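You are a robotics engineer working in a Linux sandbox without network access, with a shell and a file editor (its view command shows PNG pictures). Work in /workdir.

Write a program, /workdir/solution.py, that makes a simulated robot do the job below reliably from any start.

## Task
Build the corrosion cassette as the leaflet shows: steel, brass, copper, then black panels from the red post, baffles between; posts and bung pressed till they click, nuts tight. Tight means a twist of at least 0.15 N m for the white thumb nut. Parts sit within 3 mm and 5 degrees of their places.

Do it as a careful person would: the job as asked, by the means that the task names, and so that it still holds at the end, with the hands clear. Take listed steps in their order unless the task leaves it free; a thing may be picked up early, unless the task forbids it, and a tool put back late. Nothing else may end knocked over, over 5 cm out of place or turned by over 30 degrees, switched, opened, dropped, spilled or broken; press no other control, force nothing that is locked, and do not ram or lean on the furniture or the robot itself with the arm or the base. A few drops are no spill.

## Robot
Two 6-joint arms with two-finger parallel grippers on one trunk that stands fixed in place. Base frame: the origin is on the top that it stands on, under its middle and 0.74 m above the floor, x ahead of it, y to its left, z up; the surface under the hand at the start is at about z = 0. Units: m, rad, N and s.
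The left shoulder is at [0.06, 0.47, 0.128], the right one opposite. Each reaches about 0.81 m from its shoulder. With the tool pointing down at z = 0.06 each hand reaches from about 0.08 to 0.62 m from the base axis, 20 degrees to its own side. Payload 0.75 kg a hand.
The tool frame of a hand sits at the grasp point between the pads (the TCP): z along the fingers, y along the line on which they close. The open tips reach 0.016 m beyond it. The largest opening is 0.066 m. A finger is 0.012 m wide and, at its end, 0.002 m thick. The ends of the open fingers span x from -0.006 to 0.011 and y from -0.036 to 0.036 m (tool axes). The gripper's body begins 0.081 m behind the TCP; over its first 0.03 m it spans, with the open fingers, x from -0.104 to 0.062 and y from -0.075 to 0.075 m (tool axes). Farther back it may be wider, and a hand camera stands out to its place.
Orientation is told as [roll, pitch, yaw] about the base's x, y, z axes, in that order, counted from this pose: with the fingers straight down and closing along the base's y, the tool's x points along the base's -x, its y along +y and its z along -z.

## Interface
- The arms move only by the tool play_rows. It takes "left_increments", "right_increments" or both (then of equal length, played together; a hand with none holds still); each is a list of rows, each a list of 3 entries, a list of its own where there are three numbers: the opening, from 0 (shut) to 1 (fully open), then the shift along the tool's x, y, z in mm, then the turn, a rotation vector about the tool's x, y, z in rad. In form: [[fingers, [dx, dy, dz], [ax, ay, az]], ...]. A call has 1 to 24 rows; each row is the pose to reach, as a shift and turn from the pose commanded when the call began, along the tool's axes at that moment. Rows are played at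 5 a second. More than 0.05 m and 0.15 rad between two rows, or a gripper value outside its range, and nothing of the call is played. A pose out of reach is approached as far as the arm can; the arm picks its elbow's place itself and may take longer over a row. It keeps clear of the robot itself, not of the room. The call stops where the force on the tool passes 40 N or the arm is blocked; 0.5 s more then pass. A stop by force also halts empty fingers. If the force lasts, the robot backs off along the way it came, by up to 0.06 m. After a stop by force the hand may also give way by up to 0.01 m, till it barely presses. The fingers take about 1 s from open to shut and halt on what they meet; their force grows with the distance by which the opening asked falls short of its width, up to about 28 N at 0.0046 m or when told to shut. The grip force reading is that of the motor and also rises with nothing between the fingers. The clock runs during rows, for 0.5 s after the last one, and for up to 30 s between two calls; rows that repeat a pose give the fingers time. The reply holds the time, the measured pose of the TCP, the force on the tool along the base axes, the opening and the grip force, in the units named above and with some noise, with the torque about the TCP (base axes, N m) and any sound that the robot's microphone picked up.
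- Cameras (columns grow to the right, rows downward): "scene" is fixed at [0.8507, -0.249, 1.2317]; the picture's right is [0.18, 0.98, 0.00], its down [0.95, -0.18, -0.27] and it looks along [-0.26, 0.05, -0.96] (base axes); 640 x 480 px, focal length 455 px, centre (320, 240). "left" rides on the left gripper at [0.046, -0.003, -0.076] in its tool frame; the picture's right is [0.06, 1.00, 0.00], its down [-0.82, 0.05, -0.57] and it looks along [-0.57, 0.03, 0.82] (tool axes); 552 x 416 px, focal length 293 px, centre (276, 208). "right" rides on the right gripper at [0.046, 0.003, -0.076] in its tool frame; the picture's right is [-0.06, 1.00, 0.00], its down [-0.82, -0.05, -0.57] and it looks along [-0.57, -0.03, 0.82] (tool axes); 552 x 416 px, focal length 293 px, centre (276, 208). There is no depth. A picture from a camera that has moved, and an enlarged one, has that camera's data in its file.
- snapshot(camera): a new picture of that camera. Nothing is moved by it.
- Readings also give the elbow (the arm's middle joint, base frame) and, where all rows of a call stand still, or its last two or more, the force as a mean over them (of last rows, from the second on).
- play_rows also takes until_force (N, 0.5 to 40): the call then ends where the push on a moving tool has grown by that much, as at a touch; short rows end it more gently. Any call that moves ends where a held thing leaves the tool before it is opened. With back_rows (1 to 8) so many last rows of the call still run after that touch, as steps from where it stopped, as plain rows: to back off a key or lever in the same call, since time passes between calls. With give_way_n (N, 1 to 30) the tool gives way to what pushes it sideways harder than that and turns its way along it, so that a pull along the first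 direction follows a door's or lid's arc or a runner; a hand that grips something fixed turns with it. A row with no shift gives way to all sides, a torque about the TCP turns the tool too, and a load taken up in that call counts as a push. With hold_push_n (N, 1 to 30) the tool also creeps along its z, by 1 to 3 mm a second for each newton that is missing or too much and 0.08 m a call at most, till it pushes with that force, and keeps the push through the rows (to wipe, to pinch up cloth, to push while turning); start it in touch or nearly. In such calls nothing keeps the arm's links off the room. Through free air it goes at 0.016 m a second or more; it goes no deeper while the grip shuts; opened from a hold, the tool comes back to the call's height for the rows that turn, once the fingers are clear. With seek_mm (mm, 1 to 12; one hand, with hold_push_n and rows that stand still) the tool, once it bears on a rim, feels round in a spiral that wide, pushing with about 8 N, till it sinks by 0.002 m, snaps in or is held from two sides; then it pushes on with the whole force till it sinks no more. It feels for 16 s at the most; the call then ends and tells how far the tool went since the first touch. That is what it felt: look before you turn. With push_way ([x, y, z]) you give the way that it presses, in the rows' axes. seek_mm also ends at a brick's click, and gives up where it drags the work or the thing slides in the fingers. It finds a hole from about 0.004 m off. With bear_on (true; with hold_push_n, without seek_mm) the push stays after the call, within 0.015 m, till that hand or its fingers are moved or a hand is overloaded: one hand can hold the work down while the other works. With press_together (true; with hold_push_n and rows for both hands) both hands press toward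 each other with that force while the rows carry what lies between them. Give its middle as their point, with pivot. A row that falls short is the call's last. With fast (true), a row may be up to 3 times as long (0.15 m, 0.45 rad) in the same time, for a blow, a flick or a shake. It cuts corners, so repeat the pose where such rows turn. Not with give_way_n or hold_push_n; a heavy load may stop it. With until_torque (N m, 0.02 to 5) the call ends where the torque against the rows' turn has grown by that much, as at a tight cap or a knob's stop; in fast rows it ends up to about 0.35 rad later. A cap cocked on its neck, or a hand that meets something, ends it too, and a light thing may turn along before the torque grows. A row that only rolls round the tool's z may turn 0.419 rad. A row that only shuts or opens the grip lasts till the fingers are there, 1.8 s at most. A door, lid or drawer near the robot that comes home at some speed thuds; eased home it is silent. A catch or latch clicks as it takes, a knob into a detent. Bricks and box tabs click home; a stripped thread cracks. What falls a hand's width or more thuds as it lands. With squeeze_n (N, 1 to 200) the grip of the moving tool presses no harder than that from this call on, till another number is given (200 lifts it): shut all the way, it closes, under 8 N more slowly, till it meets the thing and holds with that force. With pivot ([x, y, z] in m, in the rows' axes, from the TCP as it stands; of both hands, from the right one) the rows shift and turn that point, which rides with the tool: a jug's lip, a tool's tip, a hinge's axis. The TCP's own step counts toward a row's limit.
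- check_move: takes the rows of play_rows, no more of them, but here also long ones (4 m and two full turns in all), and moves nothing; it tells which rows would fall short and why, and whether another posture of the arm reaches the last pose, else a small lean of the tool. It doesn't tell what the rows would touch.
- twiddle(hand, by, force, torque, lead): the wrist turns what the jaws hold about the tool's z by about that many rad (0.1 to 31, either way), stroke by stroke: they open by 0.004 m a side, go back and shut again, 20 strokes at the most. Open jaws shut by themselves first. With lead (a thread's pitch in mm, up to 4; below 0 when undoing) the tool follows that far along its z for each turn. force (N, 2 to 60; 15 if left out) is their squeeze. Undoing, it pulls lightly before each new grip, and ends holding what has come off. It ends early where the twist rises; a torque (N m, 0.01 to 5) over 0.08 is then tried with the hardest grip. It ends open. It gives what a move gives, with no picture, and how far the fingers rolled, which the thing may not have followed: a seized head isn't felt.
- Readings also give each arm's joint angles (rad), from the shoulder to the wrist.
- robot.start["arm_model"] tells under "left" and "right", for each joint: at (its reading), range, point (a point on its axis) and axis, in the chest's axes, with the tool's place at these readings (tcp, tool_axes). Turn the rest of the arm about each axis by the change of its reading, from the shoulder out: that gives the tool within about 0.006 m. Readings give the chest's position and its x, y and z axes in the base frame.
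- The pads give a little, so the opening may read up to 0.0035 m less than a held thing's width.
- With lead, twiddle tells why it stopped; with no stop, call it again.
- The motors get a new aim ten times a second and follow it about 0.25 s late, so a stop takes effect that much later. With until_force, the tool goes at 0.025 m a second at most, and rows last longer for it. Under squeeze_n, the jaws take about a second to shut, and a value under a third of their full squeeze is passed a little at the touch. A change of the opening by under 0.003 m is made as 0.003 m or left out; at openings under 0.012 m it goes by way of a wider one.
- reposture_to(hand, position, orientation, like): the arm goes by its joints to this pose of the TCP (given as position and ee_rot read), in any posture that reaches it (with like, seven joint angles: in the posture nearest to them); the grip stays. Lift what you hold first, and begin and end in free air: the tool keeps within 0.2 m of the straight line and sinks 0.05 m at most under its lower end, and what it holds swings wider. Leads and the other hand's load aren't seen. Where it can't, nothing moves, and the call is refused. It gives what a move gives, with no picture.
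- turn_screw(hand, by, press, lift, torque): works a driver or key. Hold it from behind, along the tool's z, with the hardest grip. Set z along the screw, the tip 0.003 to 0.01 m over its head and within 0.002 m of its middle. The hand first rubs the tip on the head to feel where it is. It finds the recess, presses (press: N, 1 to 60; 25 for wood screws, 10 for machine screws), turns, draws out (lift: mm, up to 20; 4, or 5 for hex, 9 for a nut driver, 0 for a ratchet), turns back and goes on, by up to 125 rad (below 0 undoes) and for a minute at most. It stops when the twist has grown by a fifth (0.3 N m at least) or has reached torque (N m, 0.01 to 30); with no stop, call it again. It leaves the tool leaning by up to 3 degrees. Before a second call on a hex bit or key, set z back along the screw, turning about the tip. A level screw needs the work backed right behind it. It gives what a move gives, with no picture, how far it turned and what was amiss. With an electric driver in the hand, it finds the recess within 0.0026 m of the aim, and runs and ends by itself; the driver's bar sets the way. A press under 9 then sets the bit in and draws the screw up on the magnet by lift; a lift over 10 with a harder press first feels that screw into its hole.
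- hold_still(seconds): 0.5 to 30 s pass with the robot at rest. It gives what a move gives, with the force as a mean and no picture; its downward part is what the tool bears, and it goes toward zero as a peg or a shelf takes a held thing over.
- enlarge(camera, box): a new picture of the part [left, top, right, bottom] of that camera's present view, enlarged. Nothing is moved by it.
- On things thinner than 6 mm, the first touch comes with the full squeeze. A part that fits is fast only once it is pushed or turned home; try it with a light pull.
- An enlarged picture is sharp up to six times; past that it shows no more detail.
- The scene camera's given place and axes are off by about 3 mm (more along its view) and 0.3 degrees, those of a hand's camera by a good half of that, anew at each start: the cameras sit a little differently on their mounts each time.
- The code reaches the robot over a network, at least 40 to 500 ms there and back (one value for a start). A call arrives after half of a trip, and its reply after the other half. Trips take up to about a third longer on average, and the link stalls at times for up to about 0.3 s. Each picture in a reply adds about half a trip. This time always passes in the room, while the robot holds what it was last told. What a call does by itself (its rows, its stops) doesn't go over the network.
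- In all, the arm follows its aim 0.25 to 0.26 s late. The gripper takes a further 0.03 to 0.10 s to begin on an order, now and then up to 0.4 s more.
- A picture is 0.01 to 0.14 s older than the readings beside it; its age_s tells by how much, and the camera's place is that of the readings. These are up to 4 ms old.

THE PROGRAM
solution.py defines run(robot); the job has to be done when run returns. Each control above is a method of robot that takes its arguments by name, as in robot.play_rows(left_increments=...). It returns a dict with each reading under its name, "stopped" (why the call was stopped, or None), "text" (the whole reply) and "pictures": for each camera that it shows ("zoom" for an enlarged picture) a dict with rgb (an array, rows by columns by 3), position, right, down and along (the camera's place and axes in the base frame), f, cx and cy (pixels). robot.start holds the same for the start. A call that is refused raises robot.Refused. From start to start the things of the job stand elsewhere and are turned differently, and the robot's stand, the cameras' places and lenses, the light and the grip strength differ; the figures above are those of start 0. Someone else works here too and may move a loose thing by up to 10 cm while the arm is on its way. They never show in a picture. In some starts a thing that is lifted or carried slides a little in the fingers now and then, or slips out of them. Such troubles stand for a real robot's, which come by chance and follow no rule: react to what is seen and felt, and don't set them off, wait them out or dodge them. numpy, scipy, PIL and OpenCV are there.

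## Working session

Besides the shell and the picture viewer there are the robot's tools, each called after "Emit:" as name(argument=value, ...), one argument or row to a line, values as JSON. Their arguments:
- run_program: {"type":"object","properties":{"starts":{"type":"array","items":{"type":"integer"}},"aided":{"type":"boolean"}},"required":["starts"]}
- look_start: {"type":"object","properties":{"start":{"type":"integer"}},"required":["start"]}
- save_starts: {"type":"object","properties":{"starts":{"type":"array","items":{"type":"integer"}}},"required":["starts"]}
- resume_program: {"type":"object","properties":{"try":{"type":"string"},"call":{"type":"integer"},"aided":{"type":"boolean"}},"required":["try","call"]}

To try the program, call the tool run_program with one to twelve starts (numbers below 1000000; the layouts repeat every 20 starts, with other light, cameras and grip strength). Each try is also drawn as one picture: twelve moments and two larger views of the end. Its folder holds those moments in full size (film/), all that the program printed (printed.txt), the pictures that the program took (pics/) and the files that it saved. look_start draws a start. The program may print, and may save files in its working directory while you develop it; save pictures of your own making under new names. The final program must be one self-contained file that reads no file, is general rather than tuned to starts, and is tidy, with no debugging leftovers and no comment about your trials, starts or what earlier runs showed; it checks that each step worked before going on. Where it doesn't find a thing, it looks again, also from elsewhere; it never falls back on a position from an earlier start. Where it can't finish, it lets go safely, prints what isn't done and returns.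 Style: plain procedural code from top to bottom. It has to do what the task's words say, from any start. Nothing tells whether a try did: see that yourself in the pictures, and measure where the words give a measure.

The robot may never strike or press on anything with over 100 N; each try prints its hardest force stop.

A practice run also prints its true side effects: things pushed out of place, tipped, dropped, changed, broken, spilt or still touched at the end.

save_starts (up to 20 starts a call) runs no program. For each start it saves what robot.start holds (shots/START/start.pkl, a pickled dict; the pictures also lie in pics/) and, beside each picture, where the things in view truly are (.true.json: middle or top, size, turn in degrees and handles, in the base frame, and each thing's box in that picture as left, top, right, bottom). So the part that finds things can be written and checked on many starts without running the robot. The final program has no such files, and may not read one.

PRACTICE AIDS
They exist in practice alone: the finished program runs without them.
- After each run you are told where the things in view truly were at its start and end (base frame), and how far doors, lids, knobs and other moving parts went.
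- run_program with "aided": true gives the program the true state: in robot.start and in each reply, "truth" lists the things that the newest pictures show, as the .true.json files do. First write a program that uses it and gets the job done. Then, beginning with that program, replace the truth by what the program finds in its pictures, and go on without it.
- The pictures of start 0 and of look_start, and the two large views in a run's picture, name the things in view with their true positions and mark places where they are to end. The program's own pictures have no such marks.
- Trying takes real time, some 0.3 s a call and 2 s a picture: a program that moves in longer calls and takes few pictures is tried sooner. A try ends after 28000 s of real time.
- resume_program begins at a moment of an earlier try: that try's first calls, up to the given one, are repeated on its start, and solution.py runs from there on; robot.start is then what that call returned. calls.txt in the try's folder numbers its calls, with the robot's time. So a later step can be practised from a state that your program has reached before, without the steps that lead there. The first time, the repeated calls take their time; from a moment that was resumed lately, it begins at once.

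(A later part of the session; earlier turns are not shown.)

```bash
cd /workdir/dev; cat p0_geom.py p1_shapes.py p2_parts.py p3_vision.py
```

```text
import cv2
import numpy as np
from scipy.ndimage import distance_transform_edt
from scipy.optimize import linear_sum_assignment
from scipy.spatial import ConvexHull, cKDTree
from scipy.spatial.transform import Rotation

MM = 0.001
X, Y, Z = np.eye(3)
DOWN = np.diag([-1.0, 1.0, -1.0])
RANDOM = np.random.default_rng(0)


# ---------------------------------------------------------------- frames

def unit(v):
    v = np.asarray(v, float)
    return v / np.maximum(np.linalg.norm(v, axis=-1, keepdims=True), 1e-12)


def rot(vector):
    return Rotation.from_rotvec(vector).as_matrix()


def turn(axis, degrees):
    return rot(unit(axis) * np.radians(degrees))


def rotvec(R):
    return Rotation.from_matrix(R).as_rotvec()


def frame(R=np.eye(3), p=(0, 0, 0)):
    T = np.zeros(np.broadcast_shapes(np.shape(R)[:-2], np.shape(p)[:-1]) + (4, 4))
    T[..., :3, :3], T[..., :3, 3], T[..., 3, 3] = R, p, 1
    return T


def shift(x, y, z):
    """A frame shifted by so many millimetres."""
    return frame(p=np.array([x, y, z]) * MM)


def moved(T, d):
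    return frame(T[..., :3, :3], T[..., :3, 3] + d)


def inv(T):
    back = np.swapaxes(T[..., :3, :3], -1, -2)
    return frame(back, -(back @ T[..., :3, 3:])[..., 0])


def apply(T, points):
    """Points carried by one frame, or by each of a stack of frames."""
    if T.ndim == 2:
        return np.asarray(points) @ T[:3, :3].T + T[:3, 3]
    return points @ np.swapaxes(T[..., :3, :3], -1, -2) + T[..., None, :3, 3]


def adjoint(T):
    """Takes a small step in the axes of T to a motion of the whole room."""
    R = T[:3, :3]
    return np.block([[R, np.cross(np.eye(3), T[:3, 3]) @ R], [np.zeros((3, 3)), R]])


def step_of(T):
    return np.r_[T[:3, 3], rotvec(T[:3, :3])]


def frame_of(step):
    return frame(rot(step[3:]), step[:3])


def between(A, B, s):
    return A @ frame_of(s * step_of(inv(A) @ B))


def angle(a, b):
    return np.degrees(np.arccos(np.clip(unit(a) @ unit(b), -1, 1)))


def swing(a, b):
    """The shortest rotation that takes direction a to direction b."""
    return turn(np.cross(a, b), angle(a, b))


def heading(v):
    return np.degrees(np.arctan2(v[1], v[0]))


# ---------------------------------------------------------------- shapes (given in millimetres)

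def solid(corners, lined=True):
    """A convex body: its corners, its face planes and its sharp edges."""
    corners = np.array(corners, float) * MM
    planes = ConvexHull(corners).equations
    planes = planes[np.unique(np.round(planes, 6) + 0.0, axis=0, return_index=True)[1]]
    on = np.abs(corners @ planes[:, :3].T + planes[:, 3]) < 1e-7
    lines = []
    for i in range(len(corners) if lined else 0):
        for j in range(i):
            faces = planes[on[i] & on[j], :3]
            if len(faces) == 2:
                lines.append((corners[i], corners[j]))
    return dict(corners=corners, planes=planes, lines=lines)


def box(x0, x1, y0, y1, z0, z1, lined=True):
    return solid([(x, y, z) for x in (x0, x1) for y in (y0, y1) for z in (z0, z1)], lined)


def ring_points(radius, z, x=0.0, y=0.0, n=16):
    a = np.arange(n) * 2 * np.pi / n
    return np.c_[x + radius * np.cos(a), y + radius * np.sin(a), np.full(n, float(z))]


def circle(radius, z, x=0.0, y=0.0):
    return outline(ring_points(radius, z, x, y, 8 * max(4, round(radius))))


def outline(corners):
    corners = np.array(corners, float) * MM
    return list(zip(corners, np.roll(corners, -1, 0)))


def square(half, z, x=0.0, y=0.0):
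    return outline([(x + a * half, y + b * half, z) for a, b in ((1, 1), (1, -1), (-1, -1), (-1, 1))])


def rod(radius, z0, z1, x=0.0, y=0.0):
    """An upright cylinder; its side lines depend on where it is seen from."""
    body = solid(np.r_[ring_points(radius, z0, x, y), ring_points(radius, z1, x, y)], False)
    body["lines"] = circle(radius, z0, x, y) + circle(radius, z1, x, y)
    body["rod"] = np.array([radius, z0, z1, x, y]) * MM
    return body


def shape(solids, marks=()):
    """A rigid thing: solids that hide what is behind them, and points along its true edges."""
    planes = np.zeros((len(solids), max(len(s["planes"]) for s in solids), 4))
    planes[:, :, 3] = -1
    for k, s in enumerate(solids):
        planes[k, :len(s["planes"])] = s["planes"]
    lines = [line for s in solids for line in s["lines"]]
    points, ways, marked = [np.zeros((0, 3))], [np.zeros((0, 3))], [np.zeros(0, bool)]
    for k, (a, b) in enumerate(lines + list(marks)):
        n = max(1, round(np.linalg.norm(b - a) / MM))
        points.append(a + np.outer((np.arange(n) + 0.5) / n, b - a))
        ways.append(np.tile(unit(b - a), (n, 1)))
        marked.append(np.full(n, k >= len(lines)))
    points, ways, marked = np.concatenate(points), np.concatenate(ways), np.concatenate(marked)
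    u = unit(np.cross(ways, [0.31, 0.53, 0.79]))
    filled = np.zeros(len(points))
    for a in np.arange(24) * np.pi / 12:
        probe = points + 0.2 * MM * (np.cos(a) * u + np.sin(a) * np.cross(ways, u))
        filled += ((planes[:, :, :3] @ probe.T + planes[:, :, 3:]) < 0).all(1).any(0)
    keep = marked | ((np.abs(filled - 12) > 1) & (filled < 22))
    bounds = np.array([[s["corners"].min(0), s["corners"].max(0)] for s in solids])
    return dict(solids=solids, planes=planes, points=points[keep], ways=ways[keep], bounds=bounds,
                corners=np.concatenate([s["corners"] for s in solids]), rods=[s["rod"] for s in solids if "rod" in s])


def skin(form, spacing):
    """Points spread over the surface of a shape, about so many millimetres apart."""
    points = []
    for body in form["solids"]:
        for a, b, c in body["corners"][ConvexHull(body["corners"]).simplices]:
            n = int(2 * max(np.linalg.norm(b - a), np.linalg.norm(c - a), np.linalg.norm(c - b)) / (spacing * MM)) + 1
            i, j = np.triu_indices(n + 1)
            points.append(a + np.outer(i, b - a) / n + np.outer(j - i, c - a) / n)
    points = np.concatenate([form["corners"]] + points)
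    return points[np.sort(np.unique(np.floor(points / (spacing * MM) + 0.37), axis=0, return_index=True)[1])]


def gap_to(form, points):
    """About how far points are from a shape; below zero they are inside."""
    points = points.astype(np.float32)
    return np.min([(points @ body["planes"][:, :3].T.astype(np.float32) + body["planes"][:, 3].astype(np.float32)).max(-1)
                   for body in form["solids"]], 0)


# ---------------------------------------------------------------- the kit

def tooth(x0, x1, y0, y1, z0, z1):
    outline_xz = ((x0, z0), (x1, z0), (x1, z1 - 3), (x1 - 2, z1), (x0 + 2, z1), (x0, z1 - 3))
    return solid([(x, y, z) for y in (y0, y1) for x, z in outline_xz])


def comb(slots, end, y0, y1, z0, z1):
    sides = [-end] + [x + side * 1.9 for x in slots for side in (-1, 1)] + [end]
    return [tooth(a, b, y0, y1, z0, z1) for a, b in zip(sides[::2], sides[1::2])]


def tag_holder(x, y, z):
    profile = ((1.9, 0), (6.2, 0), (6.2, 10.7), (4.1, 13.7), (3.9, 13.7), (1.9, 10.7))
    walls = [solid([(x + end, y + side * b, z + c) for end in (-21, 21) for b, c in profile]) for side in (-1, 1)]
    return walls + [box(x + a, x + a + 3, y - 6.4, y + 6.4, z, z + 13.7) for a in (-24, 21)]


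def fingertip(side):
    body = solid([(x, side * y, z) for x, y, z in (
        (7.5, 0.05, 16.6), (-1.7, 0, 15.3), (7.5, 2.05, 16.6), (-1.7, 2, 15.3),
        (16.1, 17.45, -23.4), (16.1, 3.65, -23.4), (-16.3, 3.95, -23.4), (-16.3, 16.15, -23.4))])
    return shape([dict(body, lines=[(a, b) for a, b in body["lines"] if max(a[2], b[2]) > 0])])


SLOTS = range(-100, 101, 20)
RACK_SLOTS = [(x, y) for y in (75, 0, -75) for x in (-63, -21, 21, 63)]
CUPS = ((-120.6, 52), (-58.6, 52))

BASE = shape(
    [box(-170, 170, -64, 64, 0, 18)] + tag_holder(70, -52, 18)
    + [rod(3, 18, 30.6, x, y) for x in (-119, 119) for y in (-24, 24)],
    [line for x in (-148, 148) for line in circle(16.85, 18, x) + circle(10, 18, x) + square(5.6, 18, x)]
    + circle(11.85, 18, -80, -48) + circle(7, 18, -80, -48))
RAIL = shape(
    [box(-127, -111, -7, 7, 0, 22), box(111, 127, -7, 7, 0, 22), box(-111, 111, -2, 7, 0, 8),
     solid([(x, y, z) for x in (-111, 111) for y, z in ((-7, 0), (-7, 22), (-4, 22), (-2, 19.7), (-2, 0))])]
    + comb(SLOTS, 111, -2, 7, 8, 21.9), circle(4.4, 22, -119) + circle(4.4, 22, 119))
PANEL = shape([box(-1.5, 1.5, -25, 25, 0, 60)])
TAG = shape([box(-20, 20, -1.5, 1.5, 0, 42)])
POST = shape([box(-5, 5, -5, 5, -13, 0), rod(9, 0, 69), rod(4, 69, 94.5)])
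KEEPER = shape([box(-160, 160, -10, 10, 0, 12)], circle(5.4, 12, -148) + circle(5.4, 12, 148))
NUT = shape([rod(9, 0, 8), rod(13.7, 8, 20), rod(12.75, 19, 21)], circle(4.25, 21.05))
BUNG = shape([rod(4, -9, -7), rod(5, -8, 0), rod(9, 0, 15), rod(8, 14, 16)])
RACK = shape([box(-94.4, 94.4, -135, 194, 0, 6)] + tag_holder(30, 152, 6)
             + [t for y in (-75, 0, 75) for t in comb((-63, -21, 21, 63), 75, y - 18, y + 18, 6, 20.2)])
BOARD = shape([box(-160.3, 169, -104.4, 84.6, 0, 6), rod(8.5, 6, 20, 123, 52)] + [rod(11.5, 6, 20, x, y) for x, y in CUPS])
SHEET = frame(turn(Y, -30))
LEAFLET = shape([solid(apply(SHEET, [(x, y, z) for x in (-3, 0) for y in (-210, 210) for z in (1, 298)]))])

FINGER_SECTIONS = ((16, -1.7, 7.5, 0, 2.1), (-35.5, -22.5, 21.5, 6, 25.5), (-56, -27, 26, 8, 27))
FINGERS = [shape([solid([(x, side * y, z) for z, x0, x1, y0, y1 in FINGER_SECTIONS for x in (x0, x1) for y in (y0, y1)]),
                  box(-19, 18, side * 8, side * 27.5, -77, -56)]) for side in (-1, 1)]
FINGERTIPS = [fingertip(side) for side in (-1, 1)]
GRIPPER = shape([box(-19, 18, -75, 75, -101, -77), box(-40, 28, -23, 23, -137, -86), box(18, 44, -5, 5, -93, -84),
                 solid([(x, y, z) for y in (-11, 11) for x, z in ((40, -84), (53, -75), (62, -87), (49, -96))]),
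                 solid([(x, y, z) for y in (-24, 24) for x, z in ((-104, -94), (-117, -117), (-76, -138), (-66, -113))]),
                 box(-76, -40, -15, 15, -136, -113), box(-30, 30, -30, 30, -215, -137)])
LINKS = [shape([box(-28, 28, -35, 35, -25, length + 25)]) for length in (306, 300)]
FOOT = shape([rod(110, 0, 15), rod(75, 15, 90)])


# ---------------------------------------------------------------- pictures

def camera_frame(picture):
    R = np.array([picture["right"], picture["down"], picture["along"]], float).T
    u, _, v = np.linalg.svd(R)
    return frame(u @ v, picture["position"])


def tone_of(rgb):
    return np.log(rgb.astype(np.float32) + 25)


def view_of(picture, T):
    """A picture with its lens and with the camera's frame T."""
    rgb = np.asarray(picture["rgb"])[:, :, :3]
    return dict(rgb=rgb, tone=tone_of(rgb), T=T, f=picture["f"],
                centre=np.array([picture["cx"] - 0.5, picture["cy"] - 0.5]), blurred={})


def project(view, points):
    c = apply(inv(view["T"]), points)
    return view["centre"] + view["f"] * c[..., :2] / np.maximum(c[..., 2:], 1e-3)


def on_level(view, pixels, z):
    """Where the rays through these pixels meet the height z."""
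    flat = (np.asarray(pixels, float) - view["centre"]) / view["f"]
    rays = np.concatenate([flat, np.ones(flat.shape[:-1] + (1,))], -1) @ view["T"][:3, :3].T
    return view["T"][:3, 3] + rays * (z - view["T"][2, 3]) / np.minimum(rays[..., 2:], -1e-3)


def inside(view, pixels, border=3):
    height, width = view["rgb"].shape[:2]
    return ((pixels > border) & (pixels < [width - 1 - border, height - 1 - border])).all(-1)


def sample(image, pixels):
    flat = pixels.reshape(-1, pixels.shape[-2], 2).astype(np.float32)
    out = cv2.remap(image, flat[..., 0], flat[..., 1], cv2.INTER_LINEAR, borderMode=cv2.BORDER_REPLICATE)
    return out.reshape(pixels.shape[:-1] + (-1,))


def hidden(points, eye, things, grow=-0.08 * MM):
    """Which points are cut off from the eye by any of the (shape, frame) pairs."""
    out = np.zeros(len(points), bool)
    for form, T in things:
        p, e = apply(inv(T), points), apply(inv(T), eye)
        d = e - p
        d[np.abs(d) < 1e-9] = 1e-9
        for planes, (low, high) in zip(form["planes"], form["bounds"]):
            a, b = (low - abs(grow) - p) / d, (high + abs(grow) - p) / d
            near = np.flatnonzero(~out & (np.minimum(a, b).max(1).clip(0) < np.maximum(a, b).min(1).clip(None, 1)))
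            if len(near):
                gap = p[near] @ planes[:, :3].T + planes[:, 3] - grow
                rate = d[near] @ planes[:, :3].T + 1e-15
                t = -gap / rate
                out[near] = np.where(rate < 0, t, 0).max(1).clip(0) < np.where(rate > 0, t, 1).min(1).clip(None, 1)
    return out


def edges_of(things, eye):
    """Points and directions along the edges of the (shape, frame) pairs, as seen from the eye."""
    points, ways = [], []
    for form, T in things:
        p, w = [form["points"]], [form["ways"]]
        e = apply(inv(T), eye)
        for radius, z0, z1, x, y in form["rods"]:
            far = np.hypot(e[0] - x, e[1] - y)
            for sign in (-1, 1) if far > 1.2 * radius else ():
                a = np.arctan2(e[1] - y, e[0] - x) + sign * np.arccos(radius / far)
                z = np.arange(z0 + 0.5 * MM, z1, MM)
                p.append(np.c_[np.full(len(z), x + radius * np.cos(a)), np.full(len(z), y + radius * np.sin(a)), z])
                w.append(np.tile(Z, (len(z), 1)))
        points.append(apply(T, np.concatenate(p)))
        ways.append(np.concatenate(w) @ T[:3, :3].T)
    return np.concatenate(points), np.concatenate(ways)


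def visible_edges(view, things, screens, most):
    """Edge points of the things that the view should show, with their directions."""
    eye = view["T"][:3, 3]
    points, ways = edges_of(things, eye)
    pixels = project(view, points)
    keep = inside(view, pixels) & ((points - eye) @ view["T"][:3, 2] > 0.02)
    keep &= np.linalg.norm(np.cross(ways, unit(points - eye)), axis=1) > 0.25
    order = np.flatnonzero(keep)
    order = order[np.random.default_rng(1).permutation(len(order))]
    order = order[np.sort(np.unique(np.c_[pixels[order] // 3, np.round(2 * ways[order])], axis=0, return_index=True)[1])]
    order = order[:4 * most]
    order = order[~hidden(points[order], eye, things)]
    order = order[~hidden(points[order], eye, screens, 1.0 * MM)][:most]
    return points[order], ways[order]


def edge_profiles(view, points, ways, T, reach):
    """Across each edge point: how sharply the picture changes, and how a step of frame T moves the point."""
    pixels = project(view, points)
    along = unit(project(view, points + 0.1 * MM * ways) - pixels)
    across = np.c_[-along[:, 1], along[:, 0]]
    pitch = max(0.5, reach / 14)
    offsets = np.arange(-16, 17) * pitch
    blur = round(max(0.7, 0.7 * pitch), 1)
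    if blur not in view["blurred"]:
        view["blurred"][blur] = cv2.GaussianBlur(view["tone"], (0, 0), blur)
    grid = pixels[:, None] + offsets[None, :, None] * across[:, None]
    span = max(1.5, pitch) * along[:, None]
    before, middle, after = (sample(view["blurred"][blur], grid + s * span) for s in (-1, 0, 1))
    mean = (before + middle + after) / 3
    change = (mean[:, 2:] - mean[:, :-2]) / (2 * pitch)
    drift = (after - before)[:, 1:-1] / (2 * max(1.5, pitch))
    size = [np.sqrt(c.mean(2) ** 2 + 4 * c.var(2)) * blur for c in (change, drift)]
    strength = np.maximum(size[0] - size[1], 0) * inside(view, grid[:, 1:-1], 1)
    arms = points - T[:3, 3]
    moves = [np.tile(a, (len(points), 1)) for a in T[:3, :3].T] + [np.cross(a, arms) for a in T[:3, :3].T]
    rates = np.stack([((project(view, points + 1e-5 * m) - pixels) * across).sum(1) / 1e-5 for m in moves], 1)
    return strength, offsets[1:-1], rates, pixels


def edge_peaks(strength, offsets):
    """The crests of the profiles: their exact offsets, and weights that saturate with contrast."""
    a, b, c = strength[:, :-2], strength[:, 1:-1], strength[:, 2:]
    crest = (b > a) & (b >= c) & (b > 0.004)
    where = offsets[1:-1] + (offsets[1] - offsets[0]) * 0.5 * (c - a) / np.maximum(2 * b - a - c, 1e-9) * crest
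    return where, crest * b ** 2 / (b ** 2 + 0.016 ** 2) * (b / (b.max(1, keepdims=True) + 1e-9)) ** 0.3


def votes(pixels, ways):
    """Neighbours along an edge err together, so they share one vote; thus a short edge is not outvoted by a long one."""
    cells = np.c_[pixels // 64, np.round(2 * np.abs(ways))]
    _, group, sizes = np.unique(cells, axis=0, return_inverse=True, return_counts=True)
    return 1.5 / (2 + sizes[group.ravel()])


def fit(views, parts, guess, spread, screens=(), search=True, most=350):
    """Fit the frame of a rigid group of (shape, local frame) pairs to the edges in the views.

    spread is the covariance of the guess, as a step in its own axes. Returns the frame, the
    information that the edges gave, the share of them that was found and their number."""
    values, vectors = np.linalg.eigh(spread)
    root = vectors * np.sqrt(np.maximum(values, 1e-12))
    T, z, left = guess, np.zeros(6), np.eye(6)
    share, count = 0.0, 0
    for stage in range(5):
        things = [(form, T @ local) for form, local in parts]
        rows = []
        for view in views:
            points, ways = visible_edges(view, things, screens, most)
            if len(points) < 4:
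                continue
            rates = edge_profiles(view, points, ways, T, 7)[2] @ root
            doubt = np.percentile(np.linalg.norm(rates @ left, axis=1), 80)
            reach = np.clip(2.5 * doubt, 7, 70)
            strength, offsets, _, pixels = edge_profiles(view, points, ways, T, reach)
            rows.append(edge_peaks(strength, offsets) + (rates, np.full(len(points), offsets[1] - offsets[0]), votes(pixels, ways)))
        if not rows:
            return guess, np.zeros((6, 6)), 0.0, 0
        where, weight, rates, pitch, trust = (np.concatenate(column) for column in zip(*rows))
        boost = min(len(pitch), 60) / trust.sum()
        dz = np.zeros(6)
        if search and stage < 2:
            grid = np.arange(-16, 17)
            table = (weight[:, :, None] * np.exp(-0.5 * ((where / pitch[:, None])[:, :, None] - grid) ** 2)).max(1)
            pool = RANDOM.normal(size=(2500, 6)) @ left.T
            pool[0] = 0
            for size in (0.4, 0.25, 0.15, 0.08, 0):
                slots = np.clip(np.rint(pool @ (rates / pitch[:, None]).T).astype(int) + 16, 0, 32)
                score = 2 * boost * table[np.arange(len(pitch)), slots] @ trust - 0.5 * ((z + pool) ** 2).sum(1)
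                best = pool[np.argsort(-score)[:30]]
                pool = np.r_[best, np.repeat(best, 25, 0) + size * RANDOM.normal(size=(750, 6)) @ left.T]
            dz = best[0]
        for width in (2.5, 2.0, 1.6, 1.6, 1.6) if stage < 4 else (1.6, 1.6, 1.6):
            miss = where - (rates @ dz)[:, None]
            near = weight * np.exp(-0.5 * (miss / (width * pitch[:, None])) ** 2)
            total = near.sum(1)
            pull = (near * miss).sum(1) / (total + 1e-9)
            sure = min(boost, 1) * trust * total / (total + 0.15) / (1.2 * pitch) ** 2
            knowledge = (rates * sure[:, None]).T @ rates + np.eye(6)
            dz = dz + np.linalg.solve(knowledge, rates.T @ (sure * pull) - z - dz)
        share, count = float(np.average(near.max(1) > 0.15, weights=trust)), len(pitch)
        z = z + dz
        T = guess @ frame_of(root @ z)
        left = np.linalg.cholesky(np.linalg.inv(knowledge) * 9 + np.eye(6) * 0.3 ** (2 * stage + 2))
    back = np.linalg.inv(root)
    return T, back.T @ (knowledge - np.eye(6)) @ back, share, count
```

```bash
cd /workdir/dev; cat p4_state.py p5_rows.py p5z_kinds.py
```

```text
# ---------------------------------------------------------------- the arms

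HANDS = ("left", "right")
OTHER = {"left": "right", "right": "left"}
SIDE = {"left": 1, "right": -1}
UPPER, FORE, TOOL, CRANK = 0.3059, 0.300, 0.1997, 0.1963
LOWEST = np.array([-2.6, -1.2, 0.33, -2.8, 0.3, -2.93])
HIGHEST = np.array([2.6, 1.36, 2.7, 2.8, 2.1, 2.93])
ARM = {}
LINK = {}


def about(axis, angles):
    c, s = np.cos(angles)[..., None, None], np.sin(angles)[..., None, None]
    return c * np.eye(3) + s * np.cross(np.eye(3), axis) + (1 - c) * np.outer(axis, axis)


def chain(hand, q):
    """For joint angles q (waist, shoulder, elbow, forearm, wrist, roll): tool frame, elbow, wrist and axes."""
    q = np.asarray(q, float)
    waist = about(Z, q[..., 0])
    upper = waist @ about(Y, q[..., 1])
    fore = upper @ about(Y, q[..., 2]) @ about(Z, q[..., 3])
    tool = fore @ about(Y, q[..., 4]) @ about(Z, q[..., 5])
    elbow = ARM[hand]["shoulder"] + UPPER * upper[..., 2]
    wrist = elbow + FORE * fore[..., 2]
    axes = (waist[..., 2], waist[..., 1], waist[..., 1], fore[..., 2], fore[..., 1], tool[..., 2])
    return frame(tool, wrist + TOOL * tool[..., 2]), elbow, wrist, axes


def tool_at(hand, q):
    return chain(hand, q)[0]


def joint_motions(hand, q):
    """The motion of the tool for a unit turn of each joint."""
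    _, elbow, wrist, axes = chain(hand, q)
    points = 2 * [ARM[hand]["shoulder"]] + [elbow] + 3 * [wrist]
    return np.array([np.r_[np.cross(p, a), a] for p, a in zip(points, axes)]).T


def joints_for(hand, T):
    """Joint angles for one tool frame or a stack of them; out of reach, the elbow comes out straight."""
    w = T[..., :3, 3] - TOOL * T[..., :3, 2] - ARM[hand]["shoulder"]
    waist = np.arctan2(w[..., 1], w[..., 0])
    bend = np.arccos(np.clip(((w ** 2).sum(-1) - UPPER ** 2 - FORE ** 2) / (2 * UPPER * FORE), -1, 1))
    lean = np.arctan2(np.hypot(w[..., 0], w[..., 1]), w[..., 2])
    lean = lean - np.arctan2(FORE * np.sin(bend), UPPER + FORE * np.cos(bend))
    M = about(Y, -lean - bend) @ about(Z, -waist) @ T[..., :3, :3]
    return np.stack([waist, lean, bend, np.arctan2(M[..., 1, 2], M[..., 0, 2]), np.arccos(np.clip(M[..., 2, 2], -1, 1)),
                     np.arctan2(M[..., 2, 1], -M[..., 2, 0])], -1)


def leeway(q):
    """How far the nearest joint is from the end of its useful range."""
    return np.minimum(q - LOWEST, HIGHEST - q).min(-1)


def take_readings(reply):
    """Keep a reply, and the joint angles that agree best with its joint and pose readings."""
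    LINK["reply"] = reply
    for hand in HANDS:
        r, sign = reply[hand + "_joint angles"], -SIDE[hand]
        q = np.array([sign * r[0], r[1] + CRANK, r[3] - CRANK, sign * r[4], r[5], sign * r[6]])
        read = frame(Rotation.from_euler("xyz", reply[hand + "_ee_rot"]).as_matrix() @ DOWN, reply[hand + "_position"])
        T, weights = tool_at(hand, q), np.array([10, 10, 10, 1, 1, 1])
        J = weights[:, None] * (adjoint(inv(T)) @ joint_motions(hand, q))
        q = q + np.linalg.solve(J.T @ J + np.eye(6), J.T @ (weights * step_of(inv(T) @ read)))
        ARM[hand].update(q=q, read=read, width=reply[hand + "_width"])


# ---------------------------------------------------------------- belief: one Kalman filter over all frames

NODES = {}
BELIEF = dict(P=np.zeros((0, 0)))


def doubt(millimetres, degrees):
    return np.diag(np.r_[np.ones(3) * millimetres * MM, np.radians(np.ones(3) * degrees)] ** 2)


def upright_doubt(T, millimetres, degrees):
    """A doubt that is given along the room's axes, as a step in the axes of T."""
    back = np.kron(np.eye(2), T[:3, :3].T)
    return back @ doubt(np.array(millimetres), np.array(degrees)) @ back.T


FLEX = doubt(1.0, 0.3)


def set_node(name, T, spread, parent=None, **more):
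    """Begin anew with a frame of which nothing else is known."""
    if name not in NODES:
        size = len(BELIEF["P"])
        BELIEF["P"] = np.pad(BELIEF["P"], (0, 6))
        NODES[name] = dict(at=slice(size, size + 6))
    node, P = NODES[name], BELIEF["P"]
    node.update(T=T, parent=parent, **more)
    P[node["at"]], P[:, node["at"]] = 0, 0
    P[node["at"], node["at"]] = spread


def loosen(name, spread):
    BELIEF["P"][NODES[name]["at"], NODES[name]["at"]] += spread


def joints(hand):
    """The joint angles as they truly are."""
    return ARM[hand]["q"] + NODES[hand + " joints"]["offsets"]


def where(name):
    if name is None:
        return np.eye(4)
    node = NODES[name]
    return (tool_at(name, joints(name)) if name in HANDS else where(node["parent"])) @ node["T"]


def sway(name):
    """How a frame moves in the room with each entry of the belief."""
    if name is None:
        return np.zeros((6, len(BELIEF["P"])))
    J = sway(NODES[name]["parent"])
    J[:, NODES[name]["at"]] += adjoint(where(name))
    if name in HANDS:
        J[:, NODES[name + " joints"]["at"]] += joint_motions(name, joints(name))
    return J


def sway_against(name, other):
    return adjoint(inv(where(name))) @ (sway(name) - sway(other))


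def spread_against(name, other):
    H = sway_against(name, other)
    return H @ BELIEF["P"] @ H.T


def learn(H, information, pull):
    """Take in a measurement of H times the belief, given by its information matrix and vector."""
    P = BELIEF["P"]
    gain = P @ H.T @ np.linalg.inv(np.eye(len(H)) + information @ H @ P @ H.T)
    change = gain @ pull
    P = P - gain @ information @ H @ P
    BELIEF["P"] = (P + P.T) / 2
    for node in NODES.values():
        if "offsets" in node:
            node["offsets"] = node["offsets"] + change[node["at"]]
        else:
            node["T"] = node["T"] @ frame_of(change[node["at"]])


def assume(name, other, T, spread):
    """Take in that a frame stands at T against another, within the given spread."""
    information = np.linalg.inv(spread)
    learn(sway_against(name, other), information, information @ step_of(inv(where(name)) @ where(other) @ T))


def attach(name, parent):
    """From now on a frame rides with another one (or with the room)."""
    node, H, P = NODES[name], sway_against(name, parent), BELIEF["P"]
    node.update(T=inv(where(parent)) @ where(name), parent=parent)
    P[node["at"]] = H @ P
    P[:, node["at"]] = P @ H.T


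def forget_flex(hand, before):
    """What the arm bends beyond its joint offsets holds only near one posture."""
    step = step_of(inv(before) @ ARM[hand]["read"])
    keep = np.exp(-(np.linalg.norm(step[:3]) / 0.5 + np.linalg.norm(step[3:]) / 2.0))
    node, P = NODES[hand], BELIEF["P"]
    node["T"] = frame_of(keep * step_of(node["T"]))
    P[node["at"]] *= keep
    P[:, node["at"]] *= keep
    loosen(hand, (1 - keep ** 2) * FLEX)


def call(control, **arguments):
    reply = getattr(LINK["robot"], control)(**arguments)
    LINK["clicks"] += any(sound in str(reply.get("heard")) for sound in ("snap", "click"))
    if "left_position" in reply:
        before = {hand: ARM[hand]["read"] for hand in HANDS}
        take_readings(reply)
        for hand in HANDS:
            forget_flex(hand, before[hand])
    return reply


def begin(robot):
    start = robot.start
    LINK.update({"robot": robot, "first pictures": start["pictures"], "clicks": 0})
    NODES.clear()
    BELIEF["P"] = np.zeros((0, 0))
    for hand in HANDS:
        ARM[hand] = dict(shoulder=np.add(start["arm_model"][hand]["point"][1], start["chest position"]),
                         opening=FULL_OPENING, holds=None)
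    take_readings(start)
    set_node("scene lens", camera_frame(start["pictures"]["scene"]), doubt([3, 3, 5], 0.3))
    for hand in HANDS:
        begin_drive(hand)
        set_node(hand + " joints", None, np.diag(np.radians([1.2, 0.6, 0.6, 3, 3, 3]) ** 2), offsets=np.zeros(6))
        set_node(hand, np.eye(4), FLEX)
        ARM[hand]["mount"] = inv(ARM[hand]["read"]) @ camera_frame(start["pictures"][hand])
        set_node(hand + " lens", ARM[hand]["mount"], doubt(1.7, 0.25), hand)


# ---------------------------------------------------------------- moving along given joint angles

FULL_OPENING = 0.066
POSTURE_SAG = np.array([1.5, 4, 4, 2, 3, 2]) * 1e-3
STIFFNESS = np.array([60, 240, 280, 38, 100, 12])
AIM_NOISE = doubt(0.55, 0.13)


class Trouble(Exception):
    """A step did not work out as planned."""


def begin_drive(hand):
    """The aim leads each joint by a sag under its load, a friction band and a part that depends on the posture."""
    arm = ARM[hand]
    arm["lag"] = np.r_[0, -2.7, -2, -10, 0, 0, 2, 6.5, 7, 2, 2.5, 3, np.zeros(6)] * 1e-3
    spread = np.r_[np.zeros(6), 0.1, 0.6, 0.8, 6, 8, 8, 0.7, 1.5, 2, 0.7, 0.8, 0.8] * 1e-3
    arm["lag spread"] = np.diag(np.r_[spread, POSTURE_SAG] ** 2)
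    lose_aim(hand)


def lose_aim(hand):
    arm = ARM[hand]
    arm["lead"] = np.zeros(6)
    arm["aim"] = tool_at(hand, arm["q"] + lag_terms(hand, arm["q"], arm["lead"]) @ arm["lag"])
    arm["lag spread"][:6], arm["lag spread"][:, :6] = 0, 0
    arm["lag spread"][:6, :6] = adjoint(arm["aim"]) @ doubt(5, 0.6) @ adjoint(arm["aim"]).T


def lag_terms(hand, q, lead):
    T, elbow, wrist, _ = chain(hand, q)
    J, load = joint_motions(hand, q), np.zeros(6)
    for weight, point, count in ((6, (ARM[hand]["shoulder"] + 2 * elbow) / 3, 2), (9, (elbow + wrist) / 2, 3),
                                 (8, apply(T, [-0.01, 0, -0.125]), 6)):
        load[:count] -= weight * J[:, :count].T @ np.r_[Z, np.cross(point, Z)]
    return np.c_[np.diag(load), np.diag(lead * (1 + 0.14 * abs(load[1]) * np.eye(6)[1])), np.eye(6)]


def learn_lag(hand, began, free):
    """After a move: where each joint stands in its friction band and, in free air, what its lag really is."""
    arm = ARM[hand]
    q, P = arm["q"], arm["lag spread"]
    keep = np.exp(-np.linalg.norm(q - began) / 1.2) * 0.99
    arm["lag"][12:] *= keep
    P[18:] *= keep
    P[:, 18:] *= keep
    P[18:, 18:] += np.diag((1 - keep ** 2) * POSTURE_SAG ** 2)
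    lag = joints_for(hand, arm["aim"]) - q
    sag = lag_terms(hand, q, np.zeros(6)) @ arm["lag"]
    band = lag_terms(hand, q, np.ones(6)) @ arm["lag"] - sag
    slid = (np.abs(q - began) > 0.003) & ((q - began) * arm["lead"] > 0)
    arm["lead"] = np.where(slid, np.sign(q - began), np.clip((lag - sag) / band, -1, 1))
    if free and q[2] > 0.25:
        back = np.linalg.inv(joint_motions(hand, q))
        H = np.c_[-back, lag_terms(hand, q, arm["lead"])]
        noise = back @ adjoint(arm["aim"])
        noise = noise @ AIM_NOISE @ noise.T + np.diag(np.where(np.abs(arm["lead"]) < 1, 1.0, 0.2) ** 2 * band ** 2)
        gain = P @ H.T @ np.linalg.inv(H @ P @ H.T + noise)
        change = gain @ (lag - H[:, 6:] @ arm["lag"])
        arm["aim"] = frame_of(change[:6]) @ arm["aim"]
        arm["lag"] += change[6:]
        arm["lag"][6:12] = np.maximum(arm["lag"][6:12], 1e-3)
        P -= gain @ H @ P


def grips_well(hand, width):
    return max(width - 5 * MM, 0.4 * MM) < ARM[hand]["width"] < width + 3 * MM


def check_grips():
    """A hand whose fingers have met has lost its part."""
    for hand, arm in ARM.items():
        if arm["holds"] and arm["width"] < 0.4 * MM:
            name, arm["holds"] = arm["holds"], None
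            attach(name, None)
            NODES[name]["known"] = False
            raise Trouble(f"the {name} has slipped out of the {hand} hand")


def play(hand, path, free=True, **options):
    """Play one row for each set of true joint angles, aiming past sag and friction. Tells why it stopped, if it did."""
    arm = ARM[hand]
    goals = list(np.array(path) - NODES[hand + " joints"]["offsets"])
    while goals:
        at, began, aim, rows = arm["q"], arm["q"], arm["aim"], []
        while goals and len(rows) < 24:
            moving = np.abs(goals[0] - at) > 0.5e-3
            arm["lead"] = np.where(moving, np.sign(goals[0] - at), arm["lead"] * bool(rows))
            at = np.where(moving, goals[0], at)
            way = step_of(inv(aim) @ tool_at(hand, at + lag_terms(hand, at, arm["lead"]) @ arm["lag"]))
            length = max(np.linalg.norm(way[:3]) / 0.047, np.linalg.norm(way[3:]) / 0.14)
            aim = aim @ frame_of(way / np.ceil(max(length, 1)))
            goals = goals[int(length <= 1):]
            step = step_of(inv(arm["aim"]) @ aim)
            rows.append([arm["opening"] / FULL_OPENING, (step[:3] / MM).tolist(), step[3:].tolist()])
        stopped = call("play_rows", **{hand + "_increments": rows}, **options)["stopped"]
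        if stopped:
            lose_aim(hand)
        else:
            arm["aim"] = aim
            learn_lag(hand, began, free and not goals)
        check_grips()
        if stopped:
            return stopped
    return None


def joints_to(hand, T):
    """The true joint angles that bring the true tool to T."""
    return joints_for(hand, T @ inv(NODES[hand]["T"]))


def in_rows(hand, corners, pace=1.0):
    """Joint angles for rows along straight joint-space lines through the corners, eased at both ends."""
    fine = np.concatenate([np.linspace(a, b, 60, endpoint=False) for a, b in zip(corners, corners[1:])] + [corners[-1:]])
    tools = tool_at(hand, fine)
    shifts = np.linalg.norm(np.diff(tools[:, :3, 3], axis=0), axis=1) / 0.03
    turns = np.linalg.norm(rotvec(np.swapaxes(tools[:-1, :3, :3], 1, 2) @ tools[1:, :3, :3]), axis=1) / 0.1
    effort = np.r_[0, np.cumsum(np.maximum(np.maximum(shifts, turns), np.abs(np.diff(fine, axis=0)).max(1) / 0.14))] / pace
    count = int(np.ceil(effort[-1])) + 2
    steps = np.minimum(1, np.minimum(np.arange(1, count + 1) / 2.5, np.arange(count - 1, -1, -1) / 3) + 0.02)
    marks = np.cumsum(steps) / steps.sum() * effort[-1]
    return np.stack([np.interp(marks, effort, column) for column in fine.T], 1)


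def line_to(hand, T, step=0.01):
    """Joint angles for rows along a straight line from where the tool is, with a row of rest at the end."""
    here = where(hand)
    way = step_of(inv(here) @ T)
    count = int(max(np.linalg.norm(way[:3]) / step, np.linalg.norm(way[3:]) / 0.08)) + 1
    return joints_to(hand, np.array([between(here, T, min(1, (k + 1) / count)) for k in range(count + 1)]))


def miss_of(hand, T):
    step = step_of(inv(where(hand)) @ T)
    return max(np.linalg.norm(step[:3]), 0.08 * np.linalg.norm(step[3:]))


def settle(hand, T, within=1.0 * MM, tries=6):
    """Go straight to T in free air and correct until the readings agree."""
    for _ in range(tries):
        if miss_of(hand, T) < within:
            break
        play(hand, line_to(hand, T))
    return miss_of(hand, T)


def lean_for(hand, point, force, torque=np.zeros(3)):
    """By how much each soft joint must be aimed past its place to bear on a point with a force and a torque."""
    return joint_motions(hand, joints(hand)).T @ np.r_[force, torque + np.cross(point, force)] / STIFFNESS


def set_fingers(hand, opening, squeeze=200):
    ARM[hand]["opening"] = float(np.clip(opening, 0, FULL_OPENING))
    row = [ARM[hand]["opening"] / FULL_OPENING, [0, 0, 0], [0, 0, 0]]
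    return call("play_rows", **{hand + "_increments": [row] * 3}, squeeze_n=squeeze)


# ---------------------------------------------------------------- how each kind of part can lie and be held

def grips_at(sites, closings, width, tilts, way=-Z, beyond=8, cost=0.0):
    """Tool frames in a part's frame: pads on a site, closing along a line, tilted about that line."""
    out = []
    for site in sites:
        for y in closings:
            for tilt in tilts:
                z = turn(y, tilt) @ way
                G = frame(np.c_[np.cross(y, z), y, z], np.array(site) * MM) @ shift(-3, 0, beyond - 16)
                out.append((G, width * MM, cost + (min(abs(tilt), 180 - abs(tilt)) / 60) ** 2))
    return out


def kind_of(form, symmetry, rolls, depth, crown, grips, drop=0, steady=0, clicks=False):
    """A kind of part. It may lie in any of the rolls and can be set down in the first few, as many as are steady.

    It goes into its place by depth, may be let go short of that by drop, and can be pushed on at its crown."""
    points = skin(form, 7)
    grips = [g for g in grips if gap_to(GRIPPER, apply(inv(g[0]), points)).min() > 6 * MM]
    frames, widths, costs = (np.array(column) for column in zip(*grips))
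    low, high = points.min(0), points.max(0)
    hull = np.r_[form["corners"][ConvexHull(form["corners"]).vertices], points[RANDOM.permutation(len(points))[:40]]]
    return dict(form=form, skin=points, hull=hull, middle=(low + high) / 2, size=(high - low).max() / 2,
                turns=frame(about(Z, np.arange(symmetry) * 2 * np.pi / symmetry)),
                rests=np.array([frame(turn(axis, degrees)) for axis, degrees in rolls]),
                depth=depth * MM, crown=shift(*crown), drop=drop * MM, steady=steady, clicks=clicks,
                grips=frames, widths=widths, costs=costs)


TILTS = range(-60, 61, 15)
STEEP = range(-90, 91, 15)
UPRIGHT, ON_SIDE, ON_OTHER_SIDE, ON_HEAD = ((X, degrees) for degrees in (0, 90, -90, 180))
KINDS = dict(
    bung=kind_of(BUNG, 24, (ON_SIDE, ON_HEAD, UPRIGHT), 9, (0, 0, 16),
                 grips_at([(0, 0, 9)], [Y], 18, range(-150, 151, 15), beyond=4)
                 + grips_at([(0, 0, 9)], [Y], 18, range(-150, 151, 15), beyond=2, cost=1.5)
                 + grips_at([(0, 0, 3.5)], [Z, -Z], 25, [0], X, 2.5, 3), steady=2, clicks=True),
    rail=kind_of(RAIL, 1, (UPRIGHT, ON_SIDE, ON_OTHER_SIDE, ON_HEAD), 14, (10, 0, 22), [
        grip for x, cost in ((10, 0), (30, 2)) for sites in [[(-x, 0, 13), (x, 0, 13)]] for grip in
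        grips_at(sites, [Y, -Y], 14, [*TILTS, 150, 180, -150], cost=cost)
        + [g for way in (Y, -Y) for g in grips_at(np.subtract(sites, [0, 0, 2]), [Z, -Z], 22, (-30, 0, 30), way, 4, cost + 2)]]),
    panel=kind_of(PANEL, 2, ((Y, 90),), 14, (0, 0, 60), grips_at([(0, 0, 50)], [X], 3, TILTS)
                  + grips_at([(0, -13, 50), (0, 13, 50)], [X], 3, STEEP, cost=0.3)
                  + grips_at([(0, 0, 30)], [Y], 50, (-90, 90), beyond=1.5, cost=4)),
    post=kind_of(POST, 4, (ON_SIDE, UPRIGHT), 13, (0, 0, 69), [
        grip for z, cost in ((58, 0), (40, 0.5), (22, 1)) for grip in
        grips_at([(0, 0, z)], [turn(Z, a) @ Y for a in (0, 30, 60)], 18, STEEP, beyond=7, cost=cost)], clicks=True),
    keeper=kind_of(KEEPER, 2, (UPRIGHT, ON_SIDE), 26, (0, 0, 12), [
        grip for x, cost in ((0, 0), (15, 0.7), (30, 2.5)) for sites in [[(-x, 0, 7.5), (x, 0, 7.5)]] for grip in
        grips_at(sites, [Y], 20, TILTS, beyond=6.5, cost=cost)
        + [g for way in (Y, -Y) for g in grips_at(np.subtract(sites, [0, 0, 1.5]), [Z], 12, (-30, 0, 30), way, 6, cost + 2)]], drop=4),
    nut=kind_of(NUT, 24, (UPRIGHT, ON_HEAD, ON_SIDE), 6.5, (0, 0, 21),
                grips_at([(0, 0, 14.5)], [Y], 27.4, range(-180, 180, 15), beyond=6), steady=3),
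    tag=kind_of(TAG, 1, (ON_SIDE, ON_OTHER_SIDE), 14, (0, 0, 42),
                grips_at([(x, 0, 35) for x in (-12, 0, 12)], [Y, -Y], 3, STEEP, beyond=6)
                + grips_at([(x, 0, 38) for x in (-13, 0, 13)], [Y, -Y], 3, TILTS, beyond=2.5, cost=1.5)
                + grips_at([(0, 0, 35)], [X, -X], 40, (-15, 0, 15), beyond=6, cost=0.5)
                + grips_at([(0, 0, 21)], [X, -X], 40, (-90, 90), beyond=1.5, cost=4), drop=7))
```

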